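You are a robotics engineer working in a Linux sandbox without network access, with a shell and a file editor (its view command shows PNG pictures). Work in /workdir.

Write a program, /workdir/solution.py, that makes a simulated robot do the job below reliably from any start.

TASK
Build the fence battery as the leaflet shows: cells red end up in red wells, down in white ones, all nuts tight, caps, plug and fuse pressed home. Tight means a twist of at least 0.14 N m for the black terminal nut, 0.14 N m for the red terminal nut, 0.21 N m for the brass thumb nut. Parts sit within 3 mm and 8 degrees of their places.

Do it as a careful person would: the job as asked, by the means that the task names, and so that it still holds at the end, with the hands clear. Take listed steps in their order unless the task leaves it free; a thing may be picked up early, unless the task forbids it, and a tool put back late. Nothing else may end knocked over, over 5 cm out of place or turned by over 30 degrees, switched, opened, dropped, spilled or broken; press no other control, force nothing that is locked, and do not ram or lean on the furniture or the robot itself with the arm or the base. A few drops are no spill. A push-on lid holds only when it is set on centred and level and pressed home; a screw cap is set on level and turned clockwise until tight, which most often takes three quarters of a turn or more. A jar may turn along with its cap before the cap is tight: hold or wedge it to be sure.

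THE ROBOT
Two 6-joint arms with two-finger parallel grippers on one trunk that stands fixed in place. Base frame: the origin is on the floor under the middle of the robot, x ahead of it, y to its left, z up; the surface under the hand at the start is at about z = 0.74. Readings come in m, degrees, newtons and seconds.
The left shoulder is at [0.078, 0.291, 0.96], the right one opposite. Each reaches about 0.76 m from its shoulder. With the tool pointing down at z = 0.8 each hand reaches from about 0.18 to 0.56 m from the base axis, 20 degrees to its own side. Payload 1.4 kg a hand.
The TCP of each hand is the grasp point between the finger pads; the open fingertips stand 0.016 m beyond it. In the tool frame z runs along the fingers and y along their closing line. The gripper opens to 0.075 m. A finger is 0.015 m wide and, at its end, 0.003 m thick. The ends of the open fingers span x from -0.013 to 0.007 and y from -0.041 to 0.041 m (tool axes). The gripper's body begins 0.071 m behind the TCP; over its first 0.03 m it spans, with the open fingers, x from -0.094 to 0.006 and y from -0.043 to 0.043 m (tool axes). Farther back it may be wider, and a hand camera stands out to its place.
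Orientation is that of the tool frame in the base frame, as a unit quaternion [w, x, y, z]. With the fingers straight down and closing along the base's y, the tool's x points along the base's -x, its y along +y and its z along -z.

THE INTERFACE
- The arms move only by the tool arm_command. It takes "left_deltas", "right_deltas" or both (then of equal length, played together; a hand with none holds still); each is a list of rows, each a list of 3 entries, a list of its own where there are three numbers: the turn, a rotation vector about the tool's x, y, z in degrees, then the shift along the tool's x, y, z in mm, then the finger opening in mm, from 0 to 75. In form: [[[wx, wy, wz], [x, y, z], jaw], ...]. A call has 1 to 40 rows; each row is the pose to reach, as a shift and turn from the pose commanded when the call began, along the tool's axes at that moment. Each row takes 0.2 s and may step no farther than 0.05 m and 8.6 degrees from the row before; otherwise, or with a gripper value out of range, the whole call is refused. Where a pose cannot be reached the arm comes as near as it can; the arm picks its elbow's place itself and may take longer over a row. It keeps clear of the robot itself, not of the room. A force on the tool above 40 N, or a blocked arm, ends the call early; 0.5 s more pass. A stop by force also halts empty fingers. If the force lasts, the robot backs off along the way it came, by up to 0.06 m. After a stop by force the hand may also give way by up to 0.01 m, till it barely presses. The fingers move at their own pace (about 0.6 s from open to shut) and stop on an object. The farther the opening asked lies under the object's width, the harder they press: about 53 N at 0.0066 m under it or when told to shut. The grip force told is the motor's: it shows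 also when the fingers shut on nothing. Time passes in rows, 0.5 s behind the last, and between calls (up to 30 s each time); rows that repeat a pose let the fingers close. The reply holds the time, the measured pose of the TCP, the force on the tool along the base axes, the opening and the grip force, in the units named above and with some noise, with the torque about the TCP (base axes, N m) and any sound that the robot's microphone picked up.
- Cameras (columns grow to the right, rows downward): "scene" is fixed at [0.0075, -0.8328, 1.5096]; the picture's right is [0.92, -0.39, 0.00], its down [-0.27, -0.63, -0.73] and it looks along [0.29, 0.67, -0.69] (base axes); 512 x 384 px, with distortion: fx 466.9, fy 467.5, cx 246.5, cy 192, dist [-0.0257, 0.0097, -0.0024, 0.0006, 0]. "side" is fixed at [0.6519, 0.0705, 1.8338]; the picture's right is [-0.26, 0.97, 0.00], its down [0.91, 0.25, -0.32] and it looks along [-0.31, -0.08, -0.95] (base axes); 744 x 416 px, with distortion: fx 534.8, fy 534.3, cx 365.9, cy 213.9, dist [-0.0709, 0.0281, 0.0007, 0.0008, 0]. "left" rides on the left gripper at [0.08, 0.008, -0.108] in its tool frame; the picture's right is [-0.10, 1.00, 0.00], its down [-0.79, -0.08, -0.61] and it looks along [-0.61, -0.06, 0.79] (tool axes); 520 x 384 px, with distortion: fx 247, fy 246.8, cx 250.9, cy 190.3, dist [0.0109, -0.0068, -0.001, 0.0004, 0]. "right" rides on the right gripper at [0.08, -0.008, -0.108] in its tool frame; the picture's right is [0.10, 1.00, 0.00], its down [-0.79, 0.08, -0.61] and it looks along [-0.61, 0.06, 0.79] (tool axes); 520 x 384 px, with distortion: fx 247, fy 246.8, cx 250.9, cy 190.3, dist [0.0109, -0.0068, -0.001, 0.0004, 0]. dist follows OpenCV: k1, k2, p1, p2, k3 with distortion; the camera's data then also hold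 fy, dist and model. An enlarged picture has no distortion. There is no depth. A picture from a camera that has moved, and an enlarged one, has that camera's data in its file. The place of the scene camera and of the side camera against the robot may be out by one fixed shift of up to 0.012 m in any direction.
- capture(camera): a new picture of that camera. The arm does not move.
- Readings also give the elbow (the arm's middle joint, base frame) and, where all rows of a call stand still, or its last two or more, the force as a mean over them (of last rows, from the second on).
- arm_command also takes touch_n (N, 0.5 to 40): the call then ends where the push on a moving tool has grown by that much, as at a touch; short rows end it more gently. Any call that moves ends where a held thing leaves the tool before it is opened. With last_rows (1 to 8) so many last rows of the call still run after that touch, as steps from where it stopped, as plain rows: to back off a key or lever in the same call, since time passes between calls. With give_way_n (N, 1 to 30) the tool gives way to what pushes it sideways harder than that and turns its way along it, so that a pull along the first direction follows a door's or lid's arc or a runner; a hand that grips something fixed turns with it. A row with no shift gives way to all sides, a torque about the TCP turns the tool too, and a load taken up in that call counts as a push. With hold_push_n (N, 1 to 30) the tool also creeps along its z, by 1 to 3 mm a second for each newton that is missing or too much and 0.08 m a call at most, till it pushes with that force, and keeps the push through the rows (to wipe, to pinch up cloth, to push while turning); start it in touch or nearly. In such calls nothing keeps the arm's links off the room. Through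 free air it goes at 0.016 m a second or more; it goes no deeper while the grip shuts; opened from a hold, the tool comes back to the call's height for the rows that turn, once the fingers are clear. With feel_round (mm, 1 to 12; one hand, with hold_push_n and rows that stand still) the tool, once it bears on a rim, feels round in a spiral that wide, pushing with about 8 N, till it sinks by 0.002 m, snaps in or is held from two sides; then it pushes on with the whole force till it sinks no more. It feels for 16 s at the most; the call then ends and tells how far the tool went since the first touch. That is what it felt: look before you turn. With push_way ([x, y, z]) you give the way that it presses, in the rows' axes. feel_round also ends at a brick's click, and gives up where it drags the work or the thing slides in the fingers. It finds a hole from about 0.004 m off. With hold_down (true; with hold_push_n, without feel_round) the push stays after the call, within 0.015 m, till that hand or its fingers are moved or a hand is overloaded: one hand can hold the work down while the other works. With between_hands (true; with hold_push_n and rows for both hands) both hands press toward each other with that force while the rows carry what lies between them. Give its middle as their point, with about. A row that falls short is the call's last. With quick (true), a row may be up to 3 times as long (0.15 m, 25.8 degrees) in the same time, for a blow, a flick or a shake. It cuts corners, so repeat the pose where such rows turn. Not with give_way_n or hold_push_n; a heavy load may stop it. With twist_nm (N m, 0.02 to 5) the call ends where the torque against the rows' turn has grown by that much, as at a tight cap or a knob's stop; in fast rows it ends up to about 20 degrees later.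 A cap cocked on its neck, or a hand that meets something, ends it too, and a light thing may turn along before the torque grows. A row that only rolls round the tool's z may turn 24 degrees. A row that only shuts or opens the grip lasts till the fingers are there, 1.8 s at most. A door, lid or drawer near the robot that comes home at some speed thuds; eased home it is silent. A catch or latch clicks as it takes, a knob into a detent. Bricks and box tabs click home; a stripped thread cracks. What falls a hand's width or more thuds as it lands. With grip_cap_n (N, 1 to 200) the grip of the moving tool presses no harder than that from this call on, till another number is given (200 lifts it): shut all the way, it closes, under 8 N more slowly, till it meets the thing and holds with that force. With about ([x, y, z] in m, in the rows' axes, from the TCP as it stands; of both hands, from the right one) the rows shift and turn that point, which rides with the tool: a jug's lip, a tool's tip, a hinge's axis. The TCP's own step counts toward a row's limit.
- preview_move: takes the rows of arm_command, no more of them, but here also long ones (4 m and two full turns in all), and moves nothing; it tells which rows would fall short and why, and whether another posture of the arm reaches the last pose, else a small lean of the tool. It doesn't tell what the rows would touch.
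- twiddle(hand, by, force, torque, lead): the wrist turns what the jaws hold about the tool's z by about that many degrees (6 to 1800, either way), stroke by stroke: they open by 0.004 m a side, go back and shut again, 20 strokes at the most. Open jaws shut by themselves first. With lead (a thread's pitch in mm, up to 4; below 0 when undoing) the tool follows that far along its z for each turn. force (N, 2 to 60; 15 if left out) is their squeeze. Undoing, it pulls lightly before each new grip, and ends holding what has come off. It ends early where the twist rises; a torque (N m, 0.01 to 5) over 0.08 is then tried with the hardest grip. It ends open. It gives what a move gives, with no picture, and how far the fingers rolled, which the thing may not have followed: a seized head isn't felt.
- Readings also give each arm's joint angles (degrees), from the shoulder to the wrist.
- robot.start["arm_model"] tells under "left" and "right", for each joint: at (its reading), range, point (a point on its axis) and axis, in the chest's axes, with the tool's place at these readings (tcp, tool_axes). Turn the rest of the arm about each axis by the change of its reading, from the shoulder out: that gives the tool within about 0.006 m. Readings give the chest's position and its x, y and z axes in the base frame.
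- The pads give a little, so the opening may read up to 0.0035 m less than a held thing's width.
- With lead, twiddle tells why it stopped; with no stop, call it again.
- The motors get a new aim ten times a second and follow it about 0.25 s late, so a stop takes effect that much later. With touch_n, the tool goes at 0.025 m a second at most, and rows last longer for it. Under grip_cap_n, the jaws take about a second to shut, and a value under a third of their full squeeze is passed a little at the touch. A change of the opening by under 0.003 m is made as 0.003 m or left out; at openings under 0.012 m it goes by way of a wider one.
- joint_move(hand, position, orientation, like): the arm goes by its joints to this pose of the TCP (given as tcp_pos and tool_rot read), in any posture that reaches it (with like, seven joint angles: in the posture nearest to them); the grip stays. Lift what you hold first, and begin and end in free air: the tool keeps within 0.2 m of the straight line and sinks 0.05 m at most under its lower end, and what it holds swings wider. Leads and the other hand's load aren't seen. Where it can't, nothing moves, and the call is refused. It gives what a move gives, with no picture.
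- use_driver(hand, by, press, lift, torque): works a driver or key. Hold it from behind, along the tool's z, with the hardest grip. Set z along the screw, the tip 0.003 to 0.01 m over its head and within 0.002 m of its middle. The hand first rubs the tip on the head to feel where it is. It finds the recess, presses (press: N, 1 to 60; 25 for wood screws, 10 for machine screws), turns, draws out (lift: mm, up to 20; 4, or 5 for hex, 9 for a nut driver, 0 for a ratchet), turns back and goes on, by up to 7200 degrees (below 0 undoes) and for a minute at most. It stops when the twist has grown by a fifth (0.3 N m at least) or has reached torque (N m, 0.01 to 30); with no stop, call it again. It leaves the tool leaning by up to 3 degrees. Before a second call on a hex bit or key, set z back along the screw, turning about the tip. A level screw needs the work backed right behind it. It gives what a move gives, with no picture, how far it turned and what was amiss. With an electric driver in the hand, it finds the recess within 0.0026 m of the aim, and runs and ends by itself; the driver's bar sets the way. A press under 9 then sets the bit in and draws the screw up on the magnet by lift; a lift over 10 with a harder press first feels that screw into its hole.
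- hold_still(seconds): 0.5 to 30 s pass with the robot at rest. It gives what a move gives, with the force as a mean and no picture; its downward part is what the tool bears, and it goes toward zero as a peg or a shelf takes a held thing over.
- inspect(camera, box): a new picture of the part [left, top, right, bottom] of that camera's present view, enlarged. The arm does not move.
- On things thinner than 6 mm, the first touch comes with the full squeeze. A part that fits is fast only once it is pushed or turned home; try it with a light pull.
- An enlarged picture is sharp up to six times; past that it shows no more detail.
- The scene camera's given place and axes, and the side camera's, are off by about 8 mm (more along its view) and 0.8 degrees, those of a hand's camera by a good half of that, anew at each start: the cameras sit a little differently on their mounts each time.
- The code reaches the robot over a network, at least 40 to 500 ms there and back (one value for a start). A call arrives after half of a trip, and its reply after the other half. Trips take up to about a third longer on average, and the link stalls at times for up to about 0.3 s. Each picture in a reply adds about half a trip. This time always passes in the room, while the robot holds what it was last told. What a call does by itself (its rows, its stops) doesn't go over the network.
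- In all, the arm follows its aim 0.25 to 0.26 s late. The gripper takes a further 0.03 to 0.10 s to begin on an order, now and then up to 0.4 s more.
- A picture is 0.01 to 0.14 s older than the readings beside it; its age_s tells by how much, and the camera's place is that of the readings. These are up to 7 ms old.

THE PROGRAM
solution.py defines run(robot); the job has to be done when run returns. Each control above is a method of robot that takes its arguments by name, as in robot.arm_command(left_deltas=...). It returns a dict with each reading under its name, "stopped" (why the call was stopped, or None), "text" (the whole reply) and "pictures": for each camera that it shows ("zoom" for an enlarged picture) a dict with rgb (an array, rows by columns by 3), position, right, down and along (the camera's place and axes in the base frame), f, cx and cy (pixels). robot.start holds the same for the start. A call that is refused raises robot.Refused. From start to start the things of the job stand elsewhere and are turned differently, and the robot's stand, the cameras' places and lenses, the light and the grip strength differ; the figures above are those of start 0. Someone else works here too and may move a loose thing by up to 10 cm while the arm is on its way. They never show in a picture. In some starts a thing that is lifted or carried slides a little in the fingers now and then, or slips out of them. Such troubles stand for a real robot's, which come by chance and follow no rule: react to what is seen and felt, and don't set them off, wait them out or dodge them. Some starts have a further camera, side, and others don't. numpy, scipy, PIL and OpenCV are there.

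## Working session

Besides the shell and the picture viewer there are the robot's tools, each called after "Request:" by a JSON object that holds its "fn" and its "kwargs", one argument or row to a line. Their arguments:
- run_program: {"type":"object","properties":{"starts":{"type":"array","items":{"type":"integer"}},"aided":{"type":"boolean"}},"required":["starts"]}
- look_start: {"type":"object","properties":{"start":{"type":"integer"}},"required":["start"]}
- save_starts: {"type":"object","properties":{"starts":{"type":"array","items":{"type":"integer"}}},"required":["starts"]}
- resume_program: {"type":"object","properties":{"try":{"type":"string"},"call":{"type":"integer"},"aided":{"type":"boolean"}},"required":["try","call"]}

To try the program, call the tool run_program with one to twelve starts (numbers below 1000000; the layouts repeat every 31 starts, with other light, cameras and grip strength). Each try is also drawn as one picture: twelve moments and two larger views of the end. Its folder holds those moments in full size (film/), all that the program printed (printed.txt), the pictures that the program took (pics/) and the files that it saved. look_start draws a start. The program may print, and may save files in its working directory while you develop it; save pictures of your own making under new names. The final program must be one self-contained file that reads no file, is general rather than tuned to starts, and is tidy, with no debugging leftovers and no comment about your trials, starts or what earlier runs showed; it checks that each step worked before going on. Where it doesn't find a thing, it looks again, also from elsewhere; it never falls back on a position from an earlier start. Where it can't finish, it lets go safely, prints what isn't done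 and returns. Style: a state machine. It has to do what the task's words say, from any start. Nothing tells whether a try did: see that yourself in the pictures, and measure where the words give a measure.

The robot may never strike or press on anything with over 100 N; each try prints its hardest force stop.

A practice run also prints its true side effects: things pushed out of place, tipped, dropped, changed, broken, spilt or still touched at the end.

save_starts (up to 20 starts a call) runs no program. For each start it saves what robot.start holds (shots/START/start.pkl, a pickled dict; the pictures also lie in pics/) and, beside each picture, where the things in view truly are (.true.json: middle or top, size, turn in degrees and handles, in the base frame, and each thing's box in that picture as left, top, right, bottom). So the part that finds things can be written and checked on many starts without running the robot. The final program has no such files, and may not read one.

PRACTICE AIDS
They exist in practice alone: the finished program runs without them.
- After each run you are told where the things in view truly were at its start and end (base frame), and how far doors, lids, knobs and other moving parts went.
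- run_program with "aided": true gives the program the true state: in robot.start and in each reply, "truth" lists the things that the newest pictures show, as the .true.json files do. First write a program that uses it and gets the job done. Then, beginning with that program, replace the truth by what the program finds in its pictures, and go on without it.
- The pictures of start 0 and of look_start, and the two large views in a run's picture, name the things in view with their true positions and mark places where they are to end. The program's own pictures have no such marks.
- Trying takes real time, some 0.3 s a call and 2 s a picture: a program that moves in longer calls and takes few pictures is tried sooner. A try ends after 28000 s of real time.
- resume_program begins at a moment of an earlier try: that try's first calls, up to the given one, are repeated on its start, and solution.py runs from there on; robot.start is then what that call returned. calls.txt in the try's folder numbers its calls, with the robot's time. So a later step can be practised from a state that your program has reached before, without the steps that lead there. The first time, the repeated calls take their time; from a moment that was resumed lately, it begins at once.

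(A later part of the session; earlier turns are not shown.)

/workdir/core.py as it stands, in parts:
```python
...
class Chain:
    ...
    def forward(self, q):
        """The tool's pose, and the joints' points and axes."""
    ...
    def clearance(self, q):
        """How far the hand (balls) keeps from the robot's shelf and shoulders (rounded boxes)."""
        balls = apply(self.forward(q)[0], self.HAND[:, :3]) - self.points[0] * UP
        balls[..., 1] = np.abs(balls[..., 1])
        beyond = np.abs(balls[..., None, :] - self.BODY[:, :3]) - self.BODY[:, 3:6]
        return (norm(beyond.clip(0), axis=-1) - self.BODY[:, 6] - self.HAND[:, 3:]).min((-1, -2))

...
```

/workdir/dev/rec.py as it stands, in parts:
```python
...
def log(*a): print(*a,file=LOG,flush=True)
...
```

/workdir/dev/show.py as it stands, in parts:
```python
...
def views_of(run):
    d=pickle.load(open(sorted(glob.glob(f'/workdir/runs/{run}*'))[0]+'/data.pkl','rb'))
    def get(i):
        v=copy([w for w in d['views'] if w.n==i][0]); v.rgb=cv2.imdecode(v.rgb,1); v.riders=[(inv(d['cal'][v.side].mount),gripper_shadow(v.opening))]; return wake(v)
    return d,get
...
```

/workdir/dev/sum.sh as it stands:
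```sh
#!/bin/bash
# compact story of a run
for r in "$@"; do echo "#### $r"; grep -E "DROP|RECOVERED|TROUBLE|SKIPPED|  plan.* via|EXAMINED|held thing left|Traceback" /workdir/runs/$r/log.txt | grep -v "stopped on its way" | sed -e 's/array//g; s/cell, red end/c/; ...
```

```bash
cd /workdir; N=70 dev/sum.sh 042_start3 042_start5
```

```text
#### 042_start3
DROP link plate row 2 of 20 at [ 0.5 -0.3 0.9]
RECOVERED link plate in hand lean 0 [('copper link plate', 0)]
 plan link plate right via cost 0.3 tilt 30 head 20>50 hold 6.3
DROP link plate row 6 of 22 at [ 0.6 -0.4 1. ]
RECOVERED link plate in hand lean 11 [('copper link plate', 11)]
 plan link plate right via cost 0.3 tilt 20 head -10>-8 hold 8.3
DROP brass thumb nut row 2 of 16 at [ 0.5 -0.2 0.9]
RECOVERED brass thumb nut in hand lean 0 [('brass thumb nut', 0)]
 plan brass thumb nut right via cost 0.3 tilt 30 head 60>-30 hold 5.3
DROP brass thumb nut row 2 of 14 at [ 0.5 -0.3 0.9]
RECOVERED brass thumb nut in hand lean 18 []
 plan brass thumb nut right via cost 0.3 tilt 3 head -10>-10 hold 5.5
DROP guard row 3 of 22 at [ 0.6 -0.3 0.9]
RECOVERED guard in hand lean 0 [('clear terminal guard', 0)]
 plan guard right via cost 5.6 tilt 26 head -1>-1 hold 11.8
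DROP white cap row 4 of 20 at [ 0.5 -0.3 0.9]
RECOVERED white cap in hand lean 0 [('white stud cap', 0)]
 plan white cap right via cost 0.3 tilt 30 head 40>10 hold 6.6
DROP white cap row 3 of 29 at [ 0.5 -0.4 0.8]
RECOVERED white cap in hand lean 1 []
 plan white cap right via cost 0.3 tilt 25 head -90>-0 hold 8.3
DROP red terminal nut row 5 of 26 at [0.5 0.3 0.9]
TROUBLE the red terminal nut is not where it was seen
 EXAMINED [538. 305. 763.] lean 91 ('red terminal nut', 90, ([ 5.5, 2.9, -0.4]))
 plan red terminal nut left via cost 11.4 tilt 24 head -3>91 hold 12.5
 EXAMINED [438. 321. 762.] lean 90 ('red terminal nut', 90, ([ 3.6, 2.2, -0.6]))
 plan red terminal nut left via cost 1.9 tilt 17 head 91>-40 hold 9.9
RECOVERED red terminal nut in hand lean 1 [('red terminal nut', 0)]
 plan red terminal nut left via cost 0.3 tilt 25 head -40>30 hold 5.0
DROP black terminal nut row 7 of 15 at [0.5 0.2 0.9]
RECOVERED black terminal nut in hand lean 1 [('black terminal nut', 1)]
 plan black terminal nut left via cost 0.3 tilt 25 head -60>-0 hold 3.2
DROP fuse row 3 of 13 at [0.5 0.2 0.9]
TROUBLE the fuse is not where it was seen
 EXAMINED [530. 241. 753.] lean 90 ('', 180, ([-53. , 1.3, -31. ]))
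TROUBLE no arm can take the fuse where it lies
SKIPPED fuse
DROP plug row 2 of 16 at [0.5 0.2 0.9]
RECOVERED plug in hand lean 1 []
 plan plug left via cost 0.3 tilt 20 head 40>10 hold 17.8
#### 042_start5
DROP link plate row 4 of 27 at [ 0.4 -0.4 0.9]
SKIPPED link plate
DROP link plate row 4 of 27 at [ 0.4 -0.5 0.9]
RECOVERED link plate in hand lean 9 [('copper link plate', 9)]
 plan link plate right via cost 0.3 tilt 2 head -11>-40 hold 3.9
DROP brass thumb nut row 1 of 21 at [ 0.3 -0.4 0.9]
 ! 366 671.3 stopped in row 6 (right hand): the held thing left the tool
TROUBLE the brass thumb nut left the fingers
RECOVERED brass thumb nut in hand lean 2 [('brass thumb nut', 0)]
 plan brass thumb nut right via cost 0.3 tilt 10 head -40>-40 hold 2.4
DROP brass thumb nut row 1 of 28 at [ 0.3 -0.4 0.9]
RECOVERED brass thumb nut in hand lean 0 []
 plan brass thumb nut right via cost 0.3 tilt 10 head -70>-10 hold 2.1
DROP guard row 2 of 21 at [ 0.5 -0.5 0.9]
RECOVERED guard in hand lean 0 [('clear terminal guard', 0)]
 plan guard right via cost 0.4 tilt 10 head -1>-90 hold 6.3
DROP white cap row 4 of 16 at [ 0.4 -0.4 0.8]
RECOVERED white cap in hand lean 1 [('brass thumb nut', 0), ('white stud cap', 1)]
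 plan white cap right via cost 0.3 tilt 1 head 50>-40 hold 7.0
DROP white cap row 5 of 18 at [ 0.4 -0.4 0.9]
TROUBLE the white cap is not where it was seen
 EXAMINED [ 410. -556. 758.] lean 89 ('copper link plate', 0, ([19.9, 35. , 1.1]))
 plan white cap right via cost 10.3 tilt 10 head -35>32 hold 7.0
 EXAMINED [ 236. -594. 758.] lean 88 ('white stud cap', 0, ([-34. , -35. , 0.3]))
 plan white cap right via cost 2.0 tilt 38 head -148>-40 hold 8.0
TROUBLE the white cap is not where it was seen
SKIPPED white cap
DROP red terminal nut row 4 of 28 at [0.3 0.1 0.9]
RECOVERED red terminal nut in hand lean 0 [('red terminal nut', 1)]
 plan red terminal nut right via cost 0.3 tilt 25 head 70>70 hold 3.7
DROP black terminal nut row 3 of 15 at [0.4 0.1 0.8]
RECOVERED black terminal nut in hand lean 0 [('black terminal nut', 0)]
 plan black terminal nut left via cost 0.4 tilt 15 head -20>40 hold 3.1
DROP fuse row 7 of 18 at [ 0.3 -0. 0.9]
RECOVERED fuse in hand lean 1 []
 plan fuse right via cost 0.3 tilt 5 head 34>-30 hold 13.1
DROP plug row 4 of 16 at [ 0.3 -0.1 0.9]
RECOVERED plug in hand lean 1 []
 plan plug right via cost 0.3 tilt 10 head 90>-30 hold 14.6
```

```bash
cd /workdir; cat dev/show.py dev/shows.py | head -60; grep -n -A32 "DROP fuse" runs/042_start12/log.txt | grep -v "    !" | cut -c1-170
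```

```text
"""show.py RUN idx cols scale [plain] : views of data.pkl with the fitted outlines"""
import sys,glob,pickle; sys.path[:0]=['/workdir/dev','/workdir']
import core; from meas import *
KINDS={k.name:k for k in vars(core).values() if isinstance(k,Kind)}
def shape_of(n): return n if not isinstance(n,str) else KINDS[n].shape if n in KINDS else getattr(core,n)
def views_of(run):
    d=pickle.load(open(sorted(glob.glob(f'/workdir/runs/{run}*'))[0]+'/data.pkl','rb'))
    def get(i):
        v=copy([w for w in d['views'] if w.n==i][0]); v.rgb=cv2.imdecode(v.rgb,1); v.riders=[(inv(d['cal'][v.side].mount),gripper_shadow(v.opening))]; return wake(v)
    return d,get
if __name__=='__main__':
    d,get=views_of(sys.argv[1]); ims=[]
    for i in eval('np.r_['+sys.argv[2]+']'):
        v=get(i); im=v.rgb[...,::-1].copy()
        if len(sys.argv)<6:
            for pose,shape,sc in v.drawn: im=overlay(v,pose,shape_of(shape),[],im=im,step=2*MM)
        cv2.putText(im,'%d %s'%(i,v.tag),(3,18),0,.6,(0,255,255),2); ims.append(im)
    mont(ims,int(sys.argv[3]),'/workdir/v/a.png',float(sys.argv[4]))
"""shows.py cols scale RUN:i,j RUN:k ... [plain]"""
from show import *
ims=[]; plain='plain' in sys.argv
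for a in [a for a in sys.argv[3:] if ':' in a]:
    run,idx=a.split(':',1); d,get=views_of(run)
    for i in eval('np.r_['+idx+']'):
        v=get(i); im=v.rgb[...,::-1].copy()
        if not plain:
            for pose,shape,sc in v.drawn[:1]: im=overlay(v,pose,shape_of(shape),[],im=im,step=2*MM)
        cv2.putText(im,'%s %d %s'%(run[4:],i,v.tag),(3,22),0,.8,(0,255,255),2); ims.append(im)
mont(ims,int(sys.argv[1]),'/workdir/v/a.png',float(sys.argv[2]))
431:DROP fuse row 7 of 13 at [0.4 0.  0.9] open 0.0
432-TROUBLE the left arm was stopped on its way
433-== recover fuse call 570 t 1008 cpu 81
434-  anchor left adrift False [-0.2 -0.6  0.4 -0.1  0.  -0.2] dt 0.8
435-  glide [-0.5  0.  -1.9 -0.   0.1  0.1] F [ 0.7  0.2 -1.1]
436-== choose fuse call 575 t 1016 cpu 81
437-== search fuse call 575 t 1016 cpu 81
438-  locate fuse scores 0.40 0.32 0.18 0.18 0.13 0.12 None
439-  locate cpu 5.0
440-  locate fuse scores 0.36 0.31 0.24 0.14 0.14 0.14 None
441-  locate cpu 8.2
442-  anchor right adrift False [-2.3  1.8  4.9  0.6  0.   0.4] dt 259.5
443-  locate fuse scores 0.33 0.27 0.20 0.16 0.16 0.13 None
444-  locate cpu 9.1
445-  locate fuse scores 0.23 0.22 0.20 0.19 0.19 0.18 None
446-  locate cpu 6.5
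447-  locate fuse scores 0.31 0.24 0.21 0.18 0.18 0.13 (array([ -74., -364.,   14.]), 93)
448-  locate cpu 6.8
449-== choose fuse call 721 t 1234 cpu 122
450-== approach fuse call 721 t 1234 cpu 122
451-  sight 260 0.10 (fit 0.19) [-2.3 -5.6 -0.3 -0.1  0.2  8.1]
452-  sight 261 0.27 (fit 0.35) [-2.5  0.2 -0.8  0.1  3.3 -5.5]
453-  sight 262 0.18 (fit 0.32) [ 0.2 -7.2  0.3  0.1  4.5 -5.8]
454-TROUBLE the fuse does not lie where it was seen
455-== recover fuse call 727 t 1253 cpu 123
456-== choose fuse call 727 t 1253 cpu 123
457-== search fuse call 727 t 1253 cpu 123
458-  anchor right adrift False [ 0.2 -0.1  0.1 -0.  -0.  -0.1] dt 1.2
459-  locate fuse scores 0.22 0.20 0.19 0.18 0.12 0.12 None
460-  locate cpu 5.5
461-  locate fuse scores 0.19 0.19 0.17 0.13 0.12 0.11 None
462-  locate cpu 8.1
463-  anchor left adrift False [-1.1 -1.7 -1.9 -0.3 -0.3 -0.7] dt 137.7
```

```bash
cd /workdir; grep -n -A24 "DROP fuse" runs/042_start14/log.txt | cut -c1-170;  grep -n -A24 "DROP plug" runs/042_start14/log.txt | cut -c1-170; grep -n -A30 "DROP fuse" runs/042_start3/log.txt | cut -c1-170
```

```text
427:DROP fuse row 4 of 13 at [0.4 0.1 0.9] open 0.0
428-TROUBLE the left arm was stopped on its way
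429-== recover fuse call 559 t 927 cpu 75
430-  anchor left adrift False [-0.1 -0.1  0.4 -0.1  0.  -0. ] dt 0.8
431-  glide [ 1.1 -0.3  1.5 -0.  -0.1  0. ] F [1.  0.  0.2]
432-== choose fuse call 564 t 935 cpu 75
433-== search fuse call 564 t 935 cpu 75
434-  locate fuse scores 1.01 0.60 0.18 0.15 0.14 0.07 (array([-33., 254.,  21.]), 103)
435-  locate cpu 3.7
436-== choose fuse call 577 t 946 cpu 79
437-== approach fuse call 577 t 946 cpu 79
438-  sight 194 0.57 (fit 0.54) [-6.2  3.8  1.7  0.9 -9.9  5. ]
439-  sight 195 0.60 (fit 0.62) [ 0.8  2.2  0.   2.1 -4.9  1.2]
440-  sight 196 0.36 (fit 0.56) [-0.7 -1.7 -1.  -2.2 -1.5 -0.6]
441-  EXAMINED [394. 176. 760.] lean 118 ('black terminal nut', 0, array([ 55.1, -52.1,   1.2]))
442-TROUBLE no arm can take the fuse where it lies
443-== recover fuse call 583 t 960 cpu 80
444-== choose fuse call 583 t 960 cpu 80
445-== search fuse call 583 t 960 cpu 80
446-  anchor left adrift False [ 0.  -0.1 -0.  -0.  -0.  -0.1] dt 1.3
447-  locate fuse scores 0.63 0.56 0.09 0.04 0.00 (array([-33., 255.,  24.]), 109)
448-  locate cpu 3.5
449-== choose fuse call 598 t 977 cpu 84
450-== approach fuse call 598 t 977 cpu 84
451-  sight 204 0.61 (fit 0.60) [-5.5  4.5  0.9  1.2 -6.4  4.5]
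470:DROP plug row 1 of 17 at [0.4 0.1 0.9] open 0.0
471-TROUBLE the right arm was stopped on its way
472-== recover plug call 618 t 1026 cpu 86
473-  anchor right adrift False [ 0.1 -0.2 -0.3 -0.1 -0.1 -0. ] dt 0.8
474-  glide [ 0.7 -1.3 -1.1  0.  -0.1 -0.1] F [3.  3.5 0.4]
475-== choose plug call 623 t 1033 cpu 86
476-== search plug call 623 t 1033 cpu 86
477-  anchor left adrift False [-2.9 -1.6 -1.4 -0.4  0.4  1. ] dt 44.3
478-  locate plug scores 0.31 0.03 0.02 0.02 None
479-  locate cpu 3.3
480-  locate plug scores 0.38 0.12 0.03 0.03 0.01 None
481-  locate cpu 6.7
482-  locate plug scores 0.13 0.02 0.02 0.01 None
483-  locate cpu 4.5
484-    ! 730 1172.6 None [('left hand out of reach, approached as far as the arm can', "row 1 (row 1: the arm would meet the robot's body; short by 0.023 m and 6.0 degr"
485-TROUBLE the left arm was stopped on its way
486-== recover plug call 730 t 1173 cpu 105
487-== choose plug call 730 t 1173 cpu 105
488-== search plug call 730 t 1173 cpu 105
489-  anchor left adrift False [-0.1 -0.1  0.2 -0.1  0.1  0. ] dt 0.8
490-  locate plug scores 0.30 0.03 0.03 0.02 None
491-  locate cpu 3.3
492-  locate plug scores 0.30 0.07 0.04 0.02 0.01 0.01 None
493-  locate cpu 6.4
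494-  anchor right adrift False [-2.9  2.1 -1.7  0.5  0.2  0.4] dt 91.4
468:DROP fuse row 3 of 13 at [0.5 0.2 0.9] open 0.0
469-TROUBLE the left arm was stopped on its way
470-== recover fuse call 640 t 1333 cpu 85
471-  anchor left adrift False [ 0.2 -0.9  0.8 -0.1 -0.1 -0.1] dt 1.1
472-  glide [ 1.9 -0.8  2.1 -0.1 -0.3  0.2] F [ 0.4 -0.2  0.1]
473-== choose fuse call 645 t 1342 cpu 85
474-== search fuse call 645 t 1342 cpu 85
475-  locate fuse scores 0.73 0.16 0.15 0.12 (array([ 16., 270.,   9.]), 0)
476-  locate cpu 1.8
477-== choose fuse call 659 t 1359 cpu 88
478-== approach fuse call 659 t 1359 cpu 88
479-  plan fuse left final cost 0.7 tilt 10 open 28 rel 22 head -93>-92 sweep 0 hold 16.2
480-  anchor left adrift False [ 0.1 -0.2 -0.5  0.   0.  -0.2] dt 1.0
481-  sight 211 0.15 (fit 0.19) [ 6.6  7.3  0.1 -0.2 -0.   1.3]
482-TROUBLE the fuse is not where it was seen
483-== recover fuse call 662 t 1365 cpu 88
484-  anchor left adrift False [ 0.   0.2 -0.   0.   0.   0. ] dt 1.7
485-  glide [-1.8  1.1 -2.5 -0.   0.2  0.1] F [-1.1  0.9 -0.5]
486-== choose fuse call 665 t 1373 cpu 88
487-== search fuse call 665 t 1373 cpu 88
488-  locate fuse scores 1.07 0.17 0.16 0.15 0.00 (array([  5., 272.,  15.]), 93)
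489-  locate cpu 3.9
490-== choose fuse call 679 t 1392 cpu 93
491-== approach fuse call 679 t 1392 cpu 93
492-  sight 219 0.56 (fit 0.57) [ 0.3 -0.3 -1.   0.1 -2.6 -0.4]
493-  sight 220 0.38 (fit 0.59) [ 1.1  1.3 -1.4 -0.2 -1.   0.1]
494-  sight 221 0.53 (fit 0.59) [-0.2 -0.8  0.4 -3.7  1.8  0.1]
495-  EXAMINED [530. 241. 753.] lean 90 ('lithium cell', 180, array([-53. ,   1.3, -31. ]))
496-TROUBLE no arm can take the fuse where it lies
497-SKIPPED fuse
498-== choose plug call 685 t 1408 cpu 94
```

```bash
cd /workdir; sed -n 463,480p runs/042_start12/log.txt | cut -c1-160; sed -n 494,520p runs/042_start14/log.txt | cut -c1-260; cd dev; python3 shows.py 3 .75 042_start14:194,195 042_start3:219,221 && echo ok
```

```text
  anchor left adrift False [-1.1 -1.7 -1.9 -0.3 -0.3 -0.7] dt 137.7
  locate fuse scores 0.33 0.29 0.25 0.14 0.14 0.11 None
  locate cpu 7.0
  locate fuse scores 0.21 0.20 0.16 0.15 0.14 0.13 None
  locate cpu 7.0
  locate fuse scores 0.27 0.18 0.17 0.14 0.13 0.12 None
  locate cpu 7.1
  locate fuse scores 0.33 0.19 0.18 0.17 0.14 0.13 (array([-103., -162.,   13.]), 6)
  locate cpu 9.4
== choose fuse call 907 t 1526 cpu 175
== approach fuse call 907 t 1526 cpu 175
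  plan fuse right final cost 0.4 tilt 13 open 28 rel 22 head -3>86 sweep 0 hold 16.2
  anchor right adrift False [ 1.  -0.4 -0.2  0.  -0.2 -0. ] dt 0.8
  sight 350 0.36 (fit 0.36) [-4.8 -3.9 -2.9  1.9 -0.2 -0.7]
== grasp fuse call 910 t 1538 cpu 176
  glide [-0.9  0.3 -0.5 -0.   0.2 -0.2] F [-0.2  0.5 -0.9]
  sight 351 0.33 (fit 0.34) [-4.8  1.  -0.2  4.1  1.1  0.4]
  shut 0.0 0N [ 0.1 -0.2 -0.1 -0.   0.  -0. ]
  anchor right adrift False [-2.9  2.1 -1.7  0.5  0.2  0.4] dt 91.4
  locate plug scores 0.13 0.02 None
  locate cpu 4.4
    ! 837 1306.6 None [('left hand out of reach, approached as far as the arm can', "row 1 (row 1: the arm would meet the robot's body; short by 0.025 m and 7.0 degr")]
TROUBLE the left arm was stopped on its way
SKIPPED plug
== choose  call 837 t 1307 cpu 123
== finish  call 837 t 1307 cpu 123
  anchor left adrift False [-0.1 -0.1  0.2 -0.1 -0.  -0. ] dt 0.8
ok
```

View /workdir/v/a.png

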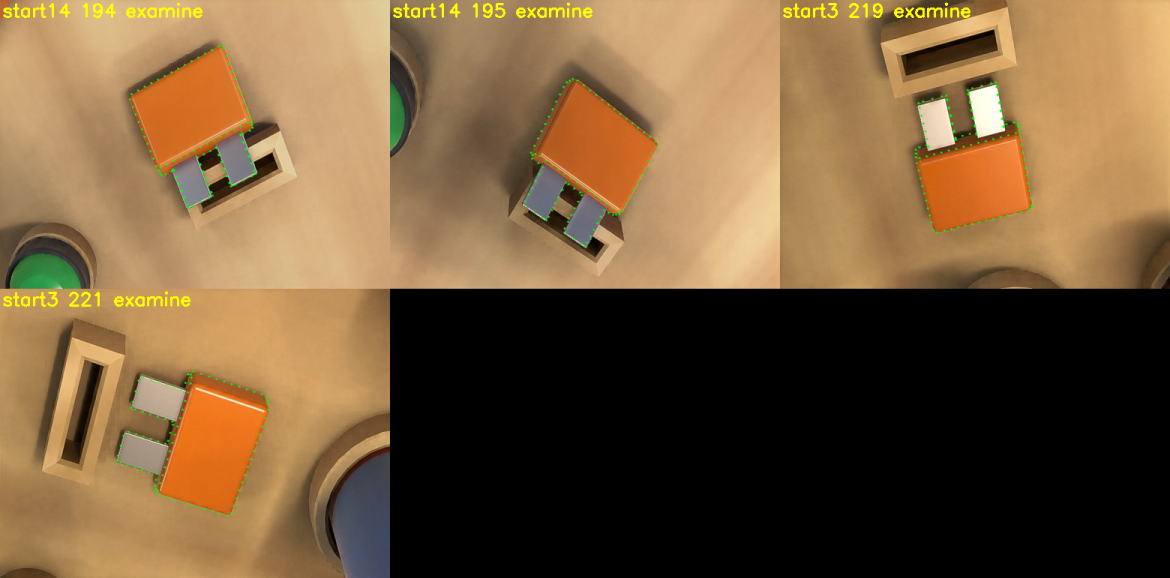

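```bash
cd /workdir; grep -n -m1 -A26 "DROP link" runs/042_start5/log.txt | cut -c1-230;  grep -n -m1 -A44 "DROP brass" runs/042_start14/log.txt | cut -c1-150
```

```text
118:DROP link plate row 4 of 27 at [ 0.4 -0.4  0.9] open 0.0
119-TROUBLE the right arm was stopped on its way
120-  anchor right adrift False [ 0.2  0.3 -0.2 -0.   0.   0.1] dt 1.1
121-  glide [ 1.   0.4  1.   0.  -0.3  0. ] F [1.4 0.8 0. ]
122-SKIPPED link plate
123-== choose link plate call 277 t 486 cpu 54
124-== approach link plate call 277 t 486 cpu 54
125-  plan link plate right final cost 1.1 tilt 10 open 46 rel 40 head -101>-2 sweep 0 hold 3.7
126-  anchor right adrift False [ 0.7 -0.6 -0.3 -0.1 -0.2  0. ] dt 1.0
127-  sight 124 0.63 (fit 0.63) [-0.4  0.   2.  -0.7  0.1  0.1]
128-== grasp link plate call 280 t 489 cpu 55
129-  glide [ 1.1 -0.5  1.7 -0.2 -0.3 -0.1] F [-1.2  0.2 -1.1]
130-  sight 125 0.57 (fit 0.57) [-0.7 -1.   1.9 -0.1 -0.  -0.1]
131-  shut 25.8 52N [-0.3 -0.1 -0.  -0.1  0.1  0.1]
132-  glide [ 0.9 -0.2 -1.9  0.1  0.1  0.1] F [ 1.4 -0.8 -1.4]
133-  inhand 126 0.65 0.65 n275 [ 0.3 -0.1  0.1  0.3 -0.6 -0.1] y -0.1 open 25.8
134-== insert link plate call 291 t 520 cpu 55
135-    ! 292 524.6 None [('heard', 'thud')]
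136-DROP link plate row 4 of 27 at [ 0.4 -0.5  0.9] open 0.0
137-TROUBLE the right arm was stopped on its way
138-== recover link plate call 292 t 525 cpu 56
139-  anchor right adrift False [ 0.3  0.2 -0.1  0.  -0.  -0.1] dt 1.0
140-  glide [ 0.7 -0.3 -0.8  0.1 -0.1 -0.2] F [ 0.5 -1.4  0.6]
141-== choose link plate call 297 t 534 cpu 56
142-== search link plate call 297 t 534 cpu 56
143-  locate link plate scores 0.99 0.73 (array([  27., -379.,   16.]), 8)
144-  locate cpu 3.5
141:DROP brass thumb nut row 1 of 17 at [ 0.4 -0.3  0.9] open 0.0
142-TROUBLE the right arm was stopped on its way
143-== recover brass thumb nut call 214 t 348 cpu 49
144-  anchor right adrift False [ 0.1  0.3  0.  -0.   0.   0.1] dt 0.8
145-  glide [ 1.  -0.7  0.1 -0.  -0.2 -0.2] F [ 0.5 -0.1 -0.1]
146-== choose brass thumb nut call 219 t 355 cpu 49
147-== search brass thumb nut call 219 t 355 cpu 49
148-  locate brass thumb nut scores 0.81 0.00 (array([ -86., -208.,    9.]), 0) (array([-118., -298.,    9.]), 0)
149-  locate cpu 0.6
150-== choose brass thumb nut call 233 t 368 cpu 50
151-== approach brass thumb nut call 233 t 368 cpu 50
152-  plan brass thumb nut right final cost 0.7 tilt 20 open 48 rel 42 head -30>30 sweep 0 hold 3.9
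153-  anchor right adrift False [ 0.4  0.1  0.1 -0.  -0.1 -0.2] dt 0.8
154-  sight 89 0.21 (fit 0.16) [ 0.8 -0.8 -0.2  0.   0.   0. ]
155-TROUBLE the brass thumb nut is not where it was seen
156-== recover brass thumb nut call 236 t 372 cpu 50
157-  anchor right adrift False [-0.   0.3 -0.   0.  -0.  -0. ] dt 0.9
158-  glide [ 1.6 -0.4  1.   0.  -0.2 -0.1] F [ 0.3  0.2 -0.5]
159-== choose brass thumb nut call 239 t 378 cpu 50
160-== search brass thumb nut call 239 t 378 cpu 50
161-  locate brass thumb nut scores 0.62 0.00 (array([ -86., -209.,    9.]), 0) (array([-118., -298.,    9.]), 0)
162-  locate cpu 0.6
163-== choose brass thumb nut call 253 t 392 cpu 52
164-== approach brass thumb nut call 253 t 392 cpu 52
165-  plan brass thumb nut right final cost 0.9 tilt 20 open 48 rel 42 head 40>30 sweep 0 hold 3.9
166-  anchor right adrift False [ 0.1  0.1 -0.1 -0.  -0.   0.1] dt 0.8
167-  sight 97 0.28 (fit 0.29) [-1.4  1.5  2.9  0.   0.   0. ]
168-== grasp brass thumb nut call 256 t 395 cpu 52
169-  glide [-0.  -0.7 -0.2 -0.   0.1 -0. ] F [ 1.1 -0.4  0.6]
170-  sight 98 0.17 (fit 0.21) [ 0.8  1.4  0.5  0.  -0.  -0. ]
171-TROUBLE the brass thumb nut is not where it was seen
172-  glide [ 0.  -0.6 -0.7  0.  -0.  -0.1] F [ 0.9 -0.3  0.1]
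173-SKIPPED brass thumb nut
174-== choose brass thumb nut call 262 t 409 cpu 52
175-== approach brass thumb nut call 262 t 409 cpu 52
176-  plan brass thumb nut right final cost 0.7 tilt 15 open 48 rel 42 head -70>20 sweep 0 hold 3.3
177-  anchor right adrift False [-0.7  0.2 -1.2  0.1  0.2  0. ] dt 0.8
178-  sight 99 0.69 (fit 0.70) [-0.3 -0.5 -1.4  0.1  0.1 -0. ]
179-== grasp brass thumb nut call 265 t 414 cpu 53
180-  glide [-0.8  0.1 -1.1  0.1  0.1 -0. ] F [ 0.6 -0.3 -0.1]
181-  sight 100 0.72 (fit 0.73) [-0.3 -0.  -1.6 -0.   0.   0. ]
182-  shut 26.7 60N [ 0.5  0.5  0.1 -0.  -0.1  0.1]
183-  glide [ 0.4  0.7 -0.5  0.   0.1  0.1] F [ 0.8  0.2 -1. ]
184-  inhand 101 0.73 0.81 n86 [-0.4  0.1  0.6  0.2  0.1 -0.1] y 0.1 open 26.7
185-== insert brass thumb nut call 271 t 427 cpu 53
```

```bash
cd /workdir; grep -n -A62 "DROP white cap row 5" runs/042_start5/log.txt | grep -v "anchor\|cpu\|glide" | cut -c1-150; cat dev/t_lie.py dev/t_hold.py | head -70
```

```text
346:DROP white cap row 5 of 18 at [ 0.4 -0.4  0.9] open 0.0
347-TROUBLE the right arm was stopped on its way
353-  locate white cap scores 0.64 0.26 0.18 0.18 0.13 0.12 (array([  36., -381.,    9.]), 0)
357-  plan white cap right final cost 4.2 tilt 25 open 38 rel 32 head -140>-52 sweep 0 hold 7.0
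359-  sight 213 0.06 (fit 0.17) [-5.1  0.5 -0.1 -0.1  0.  -0. ]
360-TROUBLE the white cap is not where it was seen
366-  locate white cap scores 0.49 0.23 (array([  42., -387.,   18.]), 88)
370-  sight 221 0.51 (fit 0.59) [ 0.   0.3  1.8 -0.5 -0.6 -0.7]
371-  sight 222 0.51 (fit 0.47) [ 1.   1.3  1.4 -0.2 -0.3  0.9]
372-  sight 223 0.38 (fit 0.50) [-1.2 -1.2  1.7  0.7  1.  -1.6]
373-  EXAMINED [ 410. -556.  758.] lean 89 ('copper link plate', 0, array([19.9, 35. ,  1.1]))
374-  plan white cap right via cost 10.3 tilt 10 open 38 rel 32 head -35>32 sweep 0 hold 7.0
376-  sight 224 0.39 (fit 0.54) [-2.4 -0.8  1.8  0.1  0.2 -0.8]
379-  sight 225 0.44 (fit 0.67) [-2.3 -0.7  2.2 -0.2 -0.2 -0.7]
380-  shut 16.8 52N [-0.3  0.1  0.1 -0.   0.2  0. ]
382-  inhand 226 0.68 0.68 n64 [-0.6 -0.   0.6 -0.   1.  -0. ] y -0.0 open 16.8
384-  inhand 227 0.70 0.70 n60 [-0.2  0.1  0.1  0.  -0.   0. ] y 0.1 open 16.8
389-  sight 228 0.55 (fit 0.58) [ 0.6 -1.   1.4 -1.8  2.8 -1. ]
390-  sight 229 0.64 (fit 0.72) [ 0.5  0.   0.4  0.8 -1.3  0.4]
391-  sight 230 0.41 (fit 0.57) [-0.9 -0.5  1.4  0.8 -1.2  0. ]
392-  EXAMINED [ 236. -594.  758.] lean 88 ('white stud cap', 0, array([-34. , -35. ,   0.3]))
393-  plan white cap right via cost 2.0 tilt 38 open 38 rel 32 head -148>-40 sweep 0 hold 8.0
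395-  sight 231 0.03 (fit 0.62) [-1.8  0.7  2.8  0.1 -0.1  0.3]
398-  sight 232 0.14 (fit 0.58) [-1.3  1.   2.9  0.8 -1.2  0.4]
399-  shut 16.8 51N [0.2 0.2 0.1 0.1 0.  0. ]
401-  inhand 233 0.42 0.40 n65 [ 1.2  0.3 -1.7 -0.   1.6  0. ] y 0.3 open 16.8
403-  inhand 234 0.66 0.61 n65 [-0.  -0.2 -0.5  0.1 -0.3 -0.1] y 0.0 open 16.8
408-  plan white cap right final cost 1.2 tilt 17 open 38 rel 32 head -40>88 sweep 0 hold 5.8
"""share of sampled resting poses of a fallen cell for which a plan exists"""
from t_hold import *
import time
RUNS=['038_start%d'%s for s in(1,2,4,8,13,15,16,20,21,23)]+['040_start%d'%s for s in(6,7,10,11)]
def first_job(run):
    L=open(f'/workdir/runs/{run}/log.txt').read().split('\n')
    return job_at(run,int([l for l in L if l.startswith('== choose') or l.startswith('== approach')][1].split('call')[1].split()[0]))
def rest(b,part,at,yaw):
    k=part.kind; sc=b.scene(*[p for p in b.parts if p.kind in(CELL_UP,CELL_DOWN)]); best=None
    pts=np.vstack([circle(.016,16)+[0,0,z] for z in np.linspace(0,.07,15)])
    for lean in np.arange(66,115,4):
        P=level([*at[:2],.78],yaw)@frame(rot=about(1,lean*DEG))@frame(-k.shape.middle); W=apply(P,pts)
        up=(heights(sc,W)-W[:,2]).max()
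        if best is None or up<best[0]: best=up,raised(P,up)
    return best[1]
if __name__=='__main__':
  rng=np.random.default_rng(1); out=[]
  for run in RUNS[int(sys.argv[1])::2]:
    job=first_job(run); b=job.bench; cells=[p for p in b.parts if p.kind in(CELL_UP,CELL_DOWN)]; poses=[p.pose for p in cells]; res=[]; t=time.process_time()
    while len(res)<16:
        i=rng.integers(8); part=cells[i]
        for p in cells: p.pose=None
        a=rng.uniform(0,6.3); at=poses[i][:3,3]+rng.uniform(.02,.11)*np.array([np.cos(a),np.sin(a),0])
        P=rest(b,part,at,rng.uniform(0,6.3))
        if apply(P,part.kind.shape.middle)[2]>.785: continue
        part.pose=P; m=plan_fitting(b,part,STEPS[i],False); res.append(m.cost)
        if m.cost==np.inf: out.append((run,i,P))
    print(run,'far %.2f'%max(p[0,3] for p in poses),' '.join('%.0f'%c for c in sorted(res)),'cpu %.1f'%((time.process_time()-t)/16))
  pickle.dump(out,open('/tmp/lie%s.pkl'%sys.argv[1],'wb'))
import os; os.environ['OMP_NUM_THREADS']=os.environ['OPENBLAS_NUM_THREADS']='1'
from show import *
import os; os.chdir('/tmp')
import rec; rec.LOG=open('/tmp/log%d.txt'%os.getpid(),'w')
class R: 
    start=None; Refused=Exception
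def job_at(run,n): return rec.restore(R,run,n)
def edges_image(v,fit,scale=2,reach=4):
    im=cv2.resize(v.rgb[...,::-1].copy(),None,fx=scale,fy=scale,interpolation=cv2.INTER_CUBIC)
    e=fit.edges[0]; pl,wt=e.peaks(reach)
    for u,n,p,w in zip(e.uv,e.normal,pl,wt):
        P=lambda u:tuple(np.int32((u*scale+(scale-1)/2)*16))
        cv2.circle(im,P(u),20,(0,255,0),-1,cv2.LINE_AA,4)
        if w.max()>.2: cv2.circle(im,P(u+n*p[w.argmax()]),16,(255,0,255),-1,cv2.LINE_AA,4)
    return im
if __name__=='__main__':
    d,get=views_of('031'); job=job_at('031',703); b=job.bench; v=get(62)
    others=b.scene()[2:]
    for sz in(.002,.0007):
        fit=Fit([v],b.holder,HOLDER,others,[.002,.002,sz,.004,.004,.01],4*MM,2*MM); print(fit.score,fit.count,rec.v6(gap(b.holder,fit.pose)))
    cv2.imwrite('/workdir/v/a.png',edges_image(v,fit))
```

```bash
cd /workdir; sed -n 20,118p runs/042_start5/log.txt | grep -v "learn\|anchor" | cut -c1-250 | head -60; sed -n 408,425p runs/042_start5/log.txt | cut -c1-150; cd dev; python3 shows.py 4 .7 042_start14:89,97,98 042_start5:213,221,231,232,235:240 && echo ok
```

```text
  locate guard scores  (array([ 122., -325.,   19.]), 1)
  locate link plate scores  (array([  36., -251.,    9.]), 0) (array([  19., -370.,    9.]), 0)
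  locate brass thumb nut scores  (array([ -68., -204.,    9.]), 0) (array([ -46., -264.,    9.]), 0)
  locate white cap scores  (array([-104., -382.,    9.]), 0) (array([ -68., -430.,    9.]), 0)
  locate cpu 0.0
== choose link plate call 63 t 101 cpu 25
== survey link plate call 63 t 101 cpu 25
    ! 101 184.2 None [('left hand out of reach, approached as far as the arm can', "row 8 (row 8: the arm would meet the robot's body; short by 0.008 m and 2.0 degr")]
TROUBLE the left arm was stopped on its way
== recover link plate call 101 t 184 cpu 29
== choose link plate call 101 t 184 cpu 29
== survey link plate call 101 t 184 cpu 29
    ! 139 245.5 None [('left hand out of reach, approached as far as the arm can', "row 4 (row 4: the arm would meet the robot's body; short by 0.004 m and 1.0 degr")]
TROUBLE the left arm was stopped on its way
== recover link plate call 139 t 246 cpu 33
== choose link plate call 139 t 246 cpu 33
== survey link plate call 139 t 246 cpu 33
    ! 177 306.0 None [('left hand out of reach, approached as far as the arm can', "row 4 (row 4: the arm would meet the robot's body; short by 0.011 m and 1.0 degr")]
TROUBLE the left arm was stopped on its way
== recover link plate call 177 t 306 cpu 36
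== choose link plate call 177 t 306 cpu 36
== survey link plate call 177 t 306 cpu 36
    ! 215 366.6 None [('left hand out of reach, approached as far as the arm can', "row 4 (row 4: the arm would meet the robot's body; short by 0.004 m and 0.0 degr")]
TROUBLE the left arm was stopped on its way
== recover link plate call 215 t 367 cpu 40
== choose link plate call 215 t 367 cpu 40
== survey link plate call 215 t 367 cpu 40
  locate cell, red end down scores 0.84 0.84 0.79 0.66 (array([169., 373.,   9.]), 0) (array([161., 310.,   9.]), 0) (array([150., 247.,   9.]), 0) (array([140., 187.,   9.]), 0)
  locate cell, red end up scores 0.95 0.94 0.85 0.73 (array([234., 363.,   9.]), 0) (array([224., 302.,   9.]), 0) (array([205., 177.,   9.]), 0) (array([215., 238.,   9.]), 0)
  locate red terminal nut scores 0.90 0.12 0.05 0.00 (array([ 75., 323.,   9.]), 0)
  locate black terminal nut scores 1.01 0.50 0.20 0.19 (array([ 84., 384.,   9.]), 0)
  locate plug scores 0.84 0.02 0.01 0.01 (array([-31., 191.,   9.]), 0)
  locate fuse scores 1.09 0.23 0.17 0.10 0.06 0.03 (array([ 65., 259.,   9.]), 2)
  locate cpu 8.4
  locate cell, red end down scores  (array([169., 373.,   9.]), 0) (array([161., 310.,   9.]), 0) (array([150., 247.,   9.]), 0) (array([140., 187.,   9.]), 0)
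  locate cell, red end up scores  (array([234., 363.,   9.]), 0) (array([224., 302.,   9.]), 0) (array([205., 177.,   9.]), 0) (array([215., 238.,   9.]), 0)
  locate red terminal nut scores  (array([ 75., 323.,   9.]), 0)
  locate black terminal nut scores  (array([ 84., 384.,   9.]), 0)
  locate plug scores  (array([-31., 191.,   9.]), 0)
  locate fuse scores  (array([ 65., 259.,   9.]), 2)
  locate cpu 0.0
== choose link plate call 258 t 434 cpu 53
== approach link plate call 258 t 434 cpu 53
  plan link plate right final cost 1.2 tilt 10 open 46 rel 40 head -91>8 sweep 0 hold 3.7
  sight 121 0.63 (fit 0.64) [-0.8  0.6  0.  -0.8  0.3  0.1]
== grasp link plate call 263 t 452 cpu 53
  glide [ 1.7 -0.7  0.5  0.1 -0.2  0. ] F [ 0.9 -0.2  0.6]
  sight 122 0.56 (fit 0.57) [ 0.8  0.8  0.5 -0.1 -0.1  0. ]
  shut 26.1 52N [-0.4  0.   0.   0.   0.1 -0. ]
  glide [ 0.1  0.2 -2.4  0.1  0.3 -0.1] F [ 0.3  0.  -1.9]
  inhand 123 0.65 0.65 n277 [-0.4 -0.   0.2 -0.  -0.3 -0. ] y -0.0 open 26.1
== insert link plate call 270 t 470 cpu 54
    ! 271 475.4 None [('heard', 'thud')]
DROP link plate row 4 of 27 at [ 0.4 -0.4  0.9] open 0.0
  plan white cap right final cost 1.2 tilt 17 open 38 rel 32 head -40>88 sweep 0 hold 5.8
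  anchor right adrift False [ 0.1 -0.  -0.  -0.  -0.   0. ] dt 1.1
  sight 235 0.22 (fit 0.28) [ 2.5 -5.5  0.5  0.8  1.8 -0. ]
TROUBLE the white cap is not where it was seen
  glide [-1.5 -0.3 -4.1  0.2  0.4 -0.1] F [ 0.   0.4 -1.1]
SKIPPED white cap
== choose red terminal nut call 647 t 1253 cpu 89
== approach red terminal nut call 647 t 1253 cpu 89
  plan red terminal nut right final cost 0.7 tilt 20 open 47 rel 41 head 70>38 sweep 0 hold 3.9
  anchor right adrift False [ 0.1  0.1 -0.4  0.1 -0.  -0.1] dt 1.1
  sight 236 0.56 (fit 0.61) [-1.   0.9  2.7  0.2  0.   0. ]
== grasp red terminal nut call 650 t 1261 cpu 90
  glide [ 0.4  1.   2.6  0.3 -0.2 -0.1] F [ 0.8  1.8 -0.8]
  sight 237 0.54 (fit 0.59) [-2.7  1.6  2.9  0.  -0.  -0. ]
  shut 25.5 52N [-0.1  0.2  0.1  0.  -0.   0. ]
  glide [-0.9 -2.8 -9.3 -0.9  0.6 -0.1] F [ 0.6  0.3 -0.4]
  inhand 238 0.59 0.78 n82 [-0.1  0.1 -0.9 -0.1 -0.8  0.1] y 0.1 open 25.5
== insert red terminal nut call 661 t 1291 cpu 90
ok
```

View /workdir/v/a.png

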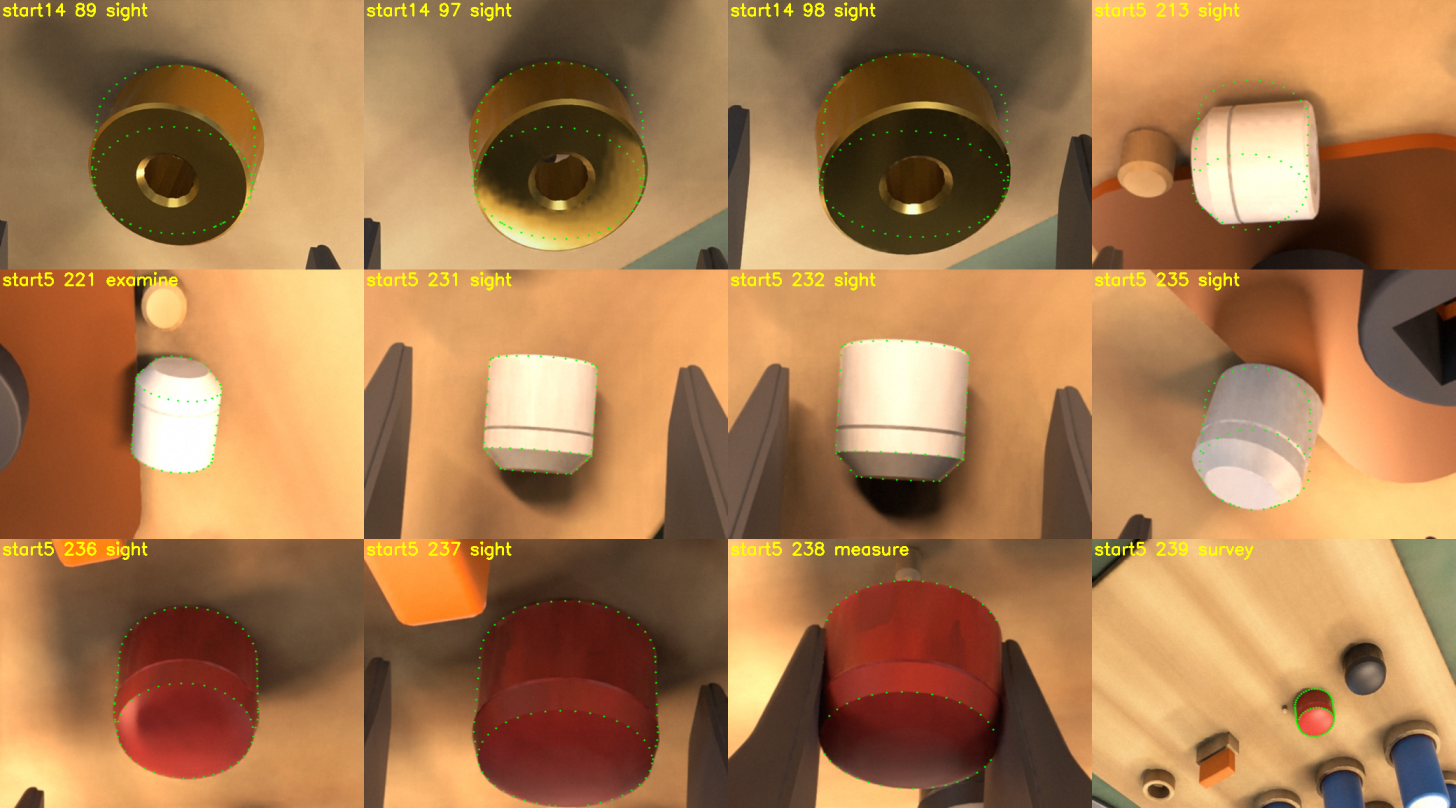

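```bash
cd /workdir; grep -c "meet the robot" runs/0{3[5-9],4[012]}_start*/log.txt | grep -v ":0"; cat > dev/t_body.py <<'E'
from t_hold import *
np.set_printoptions(precision=3,suppress=True,linewidth=200)
for run in sys.argv[1:]:
    d,get=views_of(run); C=d['calls']
    for i,c in enumerate(C):
        if not c['ok'] and c['t']<(400 if run.endswith('t5') else 9999):
            ch=d['cal'][c['side']].chain; T=ch.forward(c['q'])[0]
            if ch.clearance(c['q'])<.06: print(run,c['t'],c['side'],c['n'],'q',(c['q']/DEG).round(),'tcp',T[:3,3],'z',T[:3,2],'clear %.3f'%ch.clearance(c['q']),'end',(c['aim']/DEG).round(),'%.3f'%ch.clearance(c['aim']),'from',(C[i-1]['q']/DEG).round(),'%.3f'%ch.clearance(C[i-1]['q']))
E
cd dev; python3 t_body.py 042_start5 042_start14; ls
```

```text
runs/040_start11/log.txt:1
runs/040_start6/log.txt:3
runs/042_start14/log.txt:2
runs/042_start5/log.txt:4
042_start5 184.2 left 10 q [ 19. -34. 131.  79.  86.  -5.] tcp [0.144 0.261 0.964] z [ 0.023 -0.09  -0.996] clear 0.014 end [ 24. -33. 133.  79.  88.   2.] 0.010 from [-30. -37. 125.  82.  69. -69.] 0.034
042_start5 245.5 left 6 q [ 23. -35. 131.  79.  87.   1.] tcp [0.142 0.254 0.966] z [ 0.049 -0.076 -0.996] clear 0.013 end [ 24. -35. 132.  80.  87.   2.] 0.011 from [ 11. -15. 118.  65.  88.  -0.] 0.073
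042_start5 306.0 left 6 q [ 20. -35. 131.  79.  87.   1.] tcp [0.143 0.259 0.967] z [ 0.056 -0.075 -0.996] clear 0.013 end [ 22. -37. 133.  81.  87.   2.] 0.007 from [ 10. -16. 119.  65.  88.  -0.] 0.068
042_start5 366.6 left 6 q [ 23. -34. 131.  79.  87.   1.] tcp [0.145 0.255 0.965] z [ 0.049 -0.072 -0.996] clear 0.013 end [ 24. -35. 132.  80.  87.   2.] 0.011 from [ 11. -14. 118.  64.  88.   0.] 0.073
__pycache__
ba.pkl
ba.py
calls.py
ed.py
err.py
f1.py
hfit.py
k1.py
k2.py
kin.py
lab.py
m1.py
m2.py
m3.py
m4.py
m5.py
m6.py
m7.py
m_guard.py
m_seated.py
meas.py
mont.py
o1.py
o2.py
p1.py
prof.py
reach.py
rec.py
show.py
shows.py
sum.sh
t_body.py
t_c.py
t_find.py
t_fit.py
t_hold.py
t_lie.py
t_lost.py
t_ov.py
t_probe.py
t_probe2.py
t_probe3.py
t_res.py
t_s.py
t_s2.py
t_s3.py
t_tr.py
vis.py
x.py
```

```bash
cd /workdir; grep -h "meet the robot" runs/040_start{6,11}/log.txt runs/042_start14/log.txt | cut -c1-200; cat > dev/t_body.py <<'E'
from t_hold import *
np.set_printoptions(precision=3,suppress=True,linewidth=200)
for run in sys.argv[1:]:
    d,get=views_of(run); C=d['calls']; ts=[float(l.split()[2]) for l in open(f'/workdir/runs/{run}/log.txt') if 'meet the robot' in l]
    for i,c in enumerate(C):
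        if any(abs(c['t']-t)<.1 for t in ts):
            ch=d['cal'][c['side']].chain; T=ch.forward(c['q'])[0]; o=[x for x in C[:i] if x['side']!=c['side']][-1]
            print(run,c['t'],c['side'],c['n'],'q',(c['q']/DEG).round(),'tcp',T[:3,3],'z',T[:3,2],'clear %.3f'%ch.clearance(c['q']),'end',(c['aim']/DEG).round(),'%.3f'%ch.clearance(c['aim']),'\n   from',(C[i-1]['q']/DEG).round(),'%.3f'%ch.clearance(C[i-1]['q']),'other',o['tool'][:3,3])
E
cd dev; python3 t_body.py 042_start14 040_start6 040_start11
```

```text
    ! 856 1445.1 None [('right hand out of reach, approached as far as the arm can', "row 5 (row 5: the arm would meet the robot's body; short by 0.017 m and 1.0 degr"), ("right joints allow a turn ab
    ! 1065 1748.8 None [('right hand out of reach, approached as far as the arm can', "row 5 (row 5: the arm would meet the robot's body; short by 0.018 m and 1.0 degr"), ("right joints allow a turn a
    ! 1286 2080.7 None [('right hand out of reach, approached as far as the arm can', "row 5 (row 5: the arm would meet the robot's body; short by 0.019 m and 1.0 degr"), ("right joints allow a turn a
    ! 592 916.6 None [('left hand out of reach, approached as far as the arm can', "row 5 (row 5: the arm would meet the robot's body; short by 0.013 m and 1.0 degr"), ("left joints allow a turn about
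    ! 730 1172.6 None [('left hand out of reach, approached as far as the arm can', "row 1 (row 1: the arm would meet the robot's body; short by 0.023 m and 6.0 degr")]
    ! 837 1306.6 None [('left hand out of reach, approached as far as the arm can', "row 1 (row 1: the arm would meet the robot's body; short by 0.025 m and 7.0 degr")]
042_start14 1172.6 left 9 q [ 82.  -4. 105.  77. 107.  90.] tcp [0.106 0.043 0.99 ] z [ 0.296  0.014 -0.955] clear 0.111 end [ 73.  23.  75.  64. 100.  39.] 0.114 
   from [ 82.  -4. 105.  77. 107.  90.] 0.111 other [ 0.217 -0.453  0.972]
042_start14 1306.6 left 9 q [ 82.  -4. 105.  78. 107.  90.] tcp [0.103 0.044 0.99 ] z [ 0.296  0.015 -0.955] clear 0.112 end [ 73.  23.  75.  64. 100.  39.] 0.114 
   from [ 82.  -4. 105.  78. 107.  91.] 0.112 other [ 0.216 -0.454  0.973]
040_start6 1445.1 right 7 q [ 84.  -1. 102.  77. 111.  84.] tcp [ 0.109 -0.032  0.989] z [ 0.364 -0.009 -0.931] clear 0.111 end [ 85.   4.  98.  76. 112.  87.] 0.110 
   from [ 75. -36. 128.  80. 109.  66.] 0.024 other [0.234 0.442 0.975]
040_start6 1748.8 right 7 q [ 83.  -1. 103.  76. 111.  83.] tcp [ 0.11  -0.032  0.987] z [ 0.365 -0.009 -0.931] clear 0.110 end [ 85.   4.  98.  76. 112.  87.] 0.110 
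   from [ 76. -36. 127.  80. 109.  66.] 0.023 other [0.235 0.444 0.975]
040_start6 2080.7 right 7 q [ 84.  -1. 102.  77. 111.  83.] tcp [ 0.11  -0.033  0.99 ] z [ 0.364 -0.007 -0.932] clear 0.112 end [ 85.   4.  98.  76. 112.  87.] 0.110 
   from [ 74. -36. 127.  80. 109.  65.] 0.025 other [0.235 0.442 0.974]
040_start11 916.6 left 8 q [ 85.   1.  98.  79. 110.  81.] tcp [0.102 0.026 1.   ] z [ 0.349 -0.008 -0.937] clear 0.122 end [ 86.  11.  89.  79. 112.  86.] 0.114 
   from [ 80. -31. 125.  78. 109.  63.] 0.041 other [ 0.227 -0.444  0.975]
```

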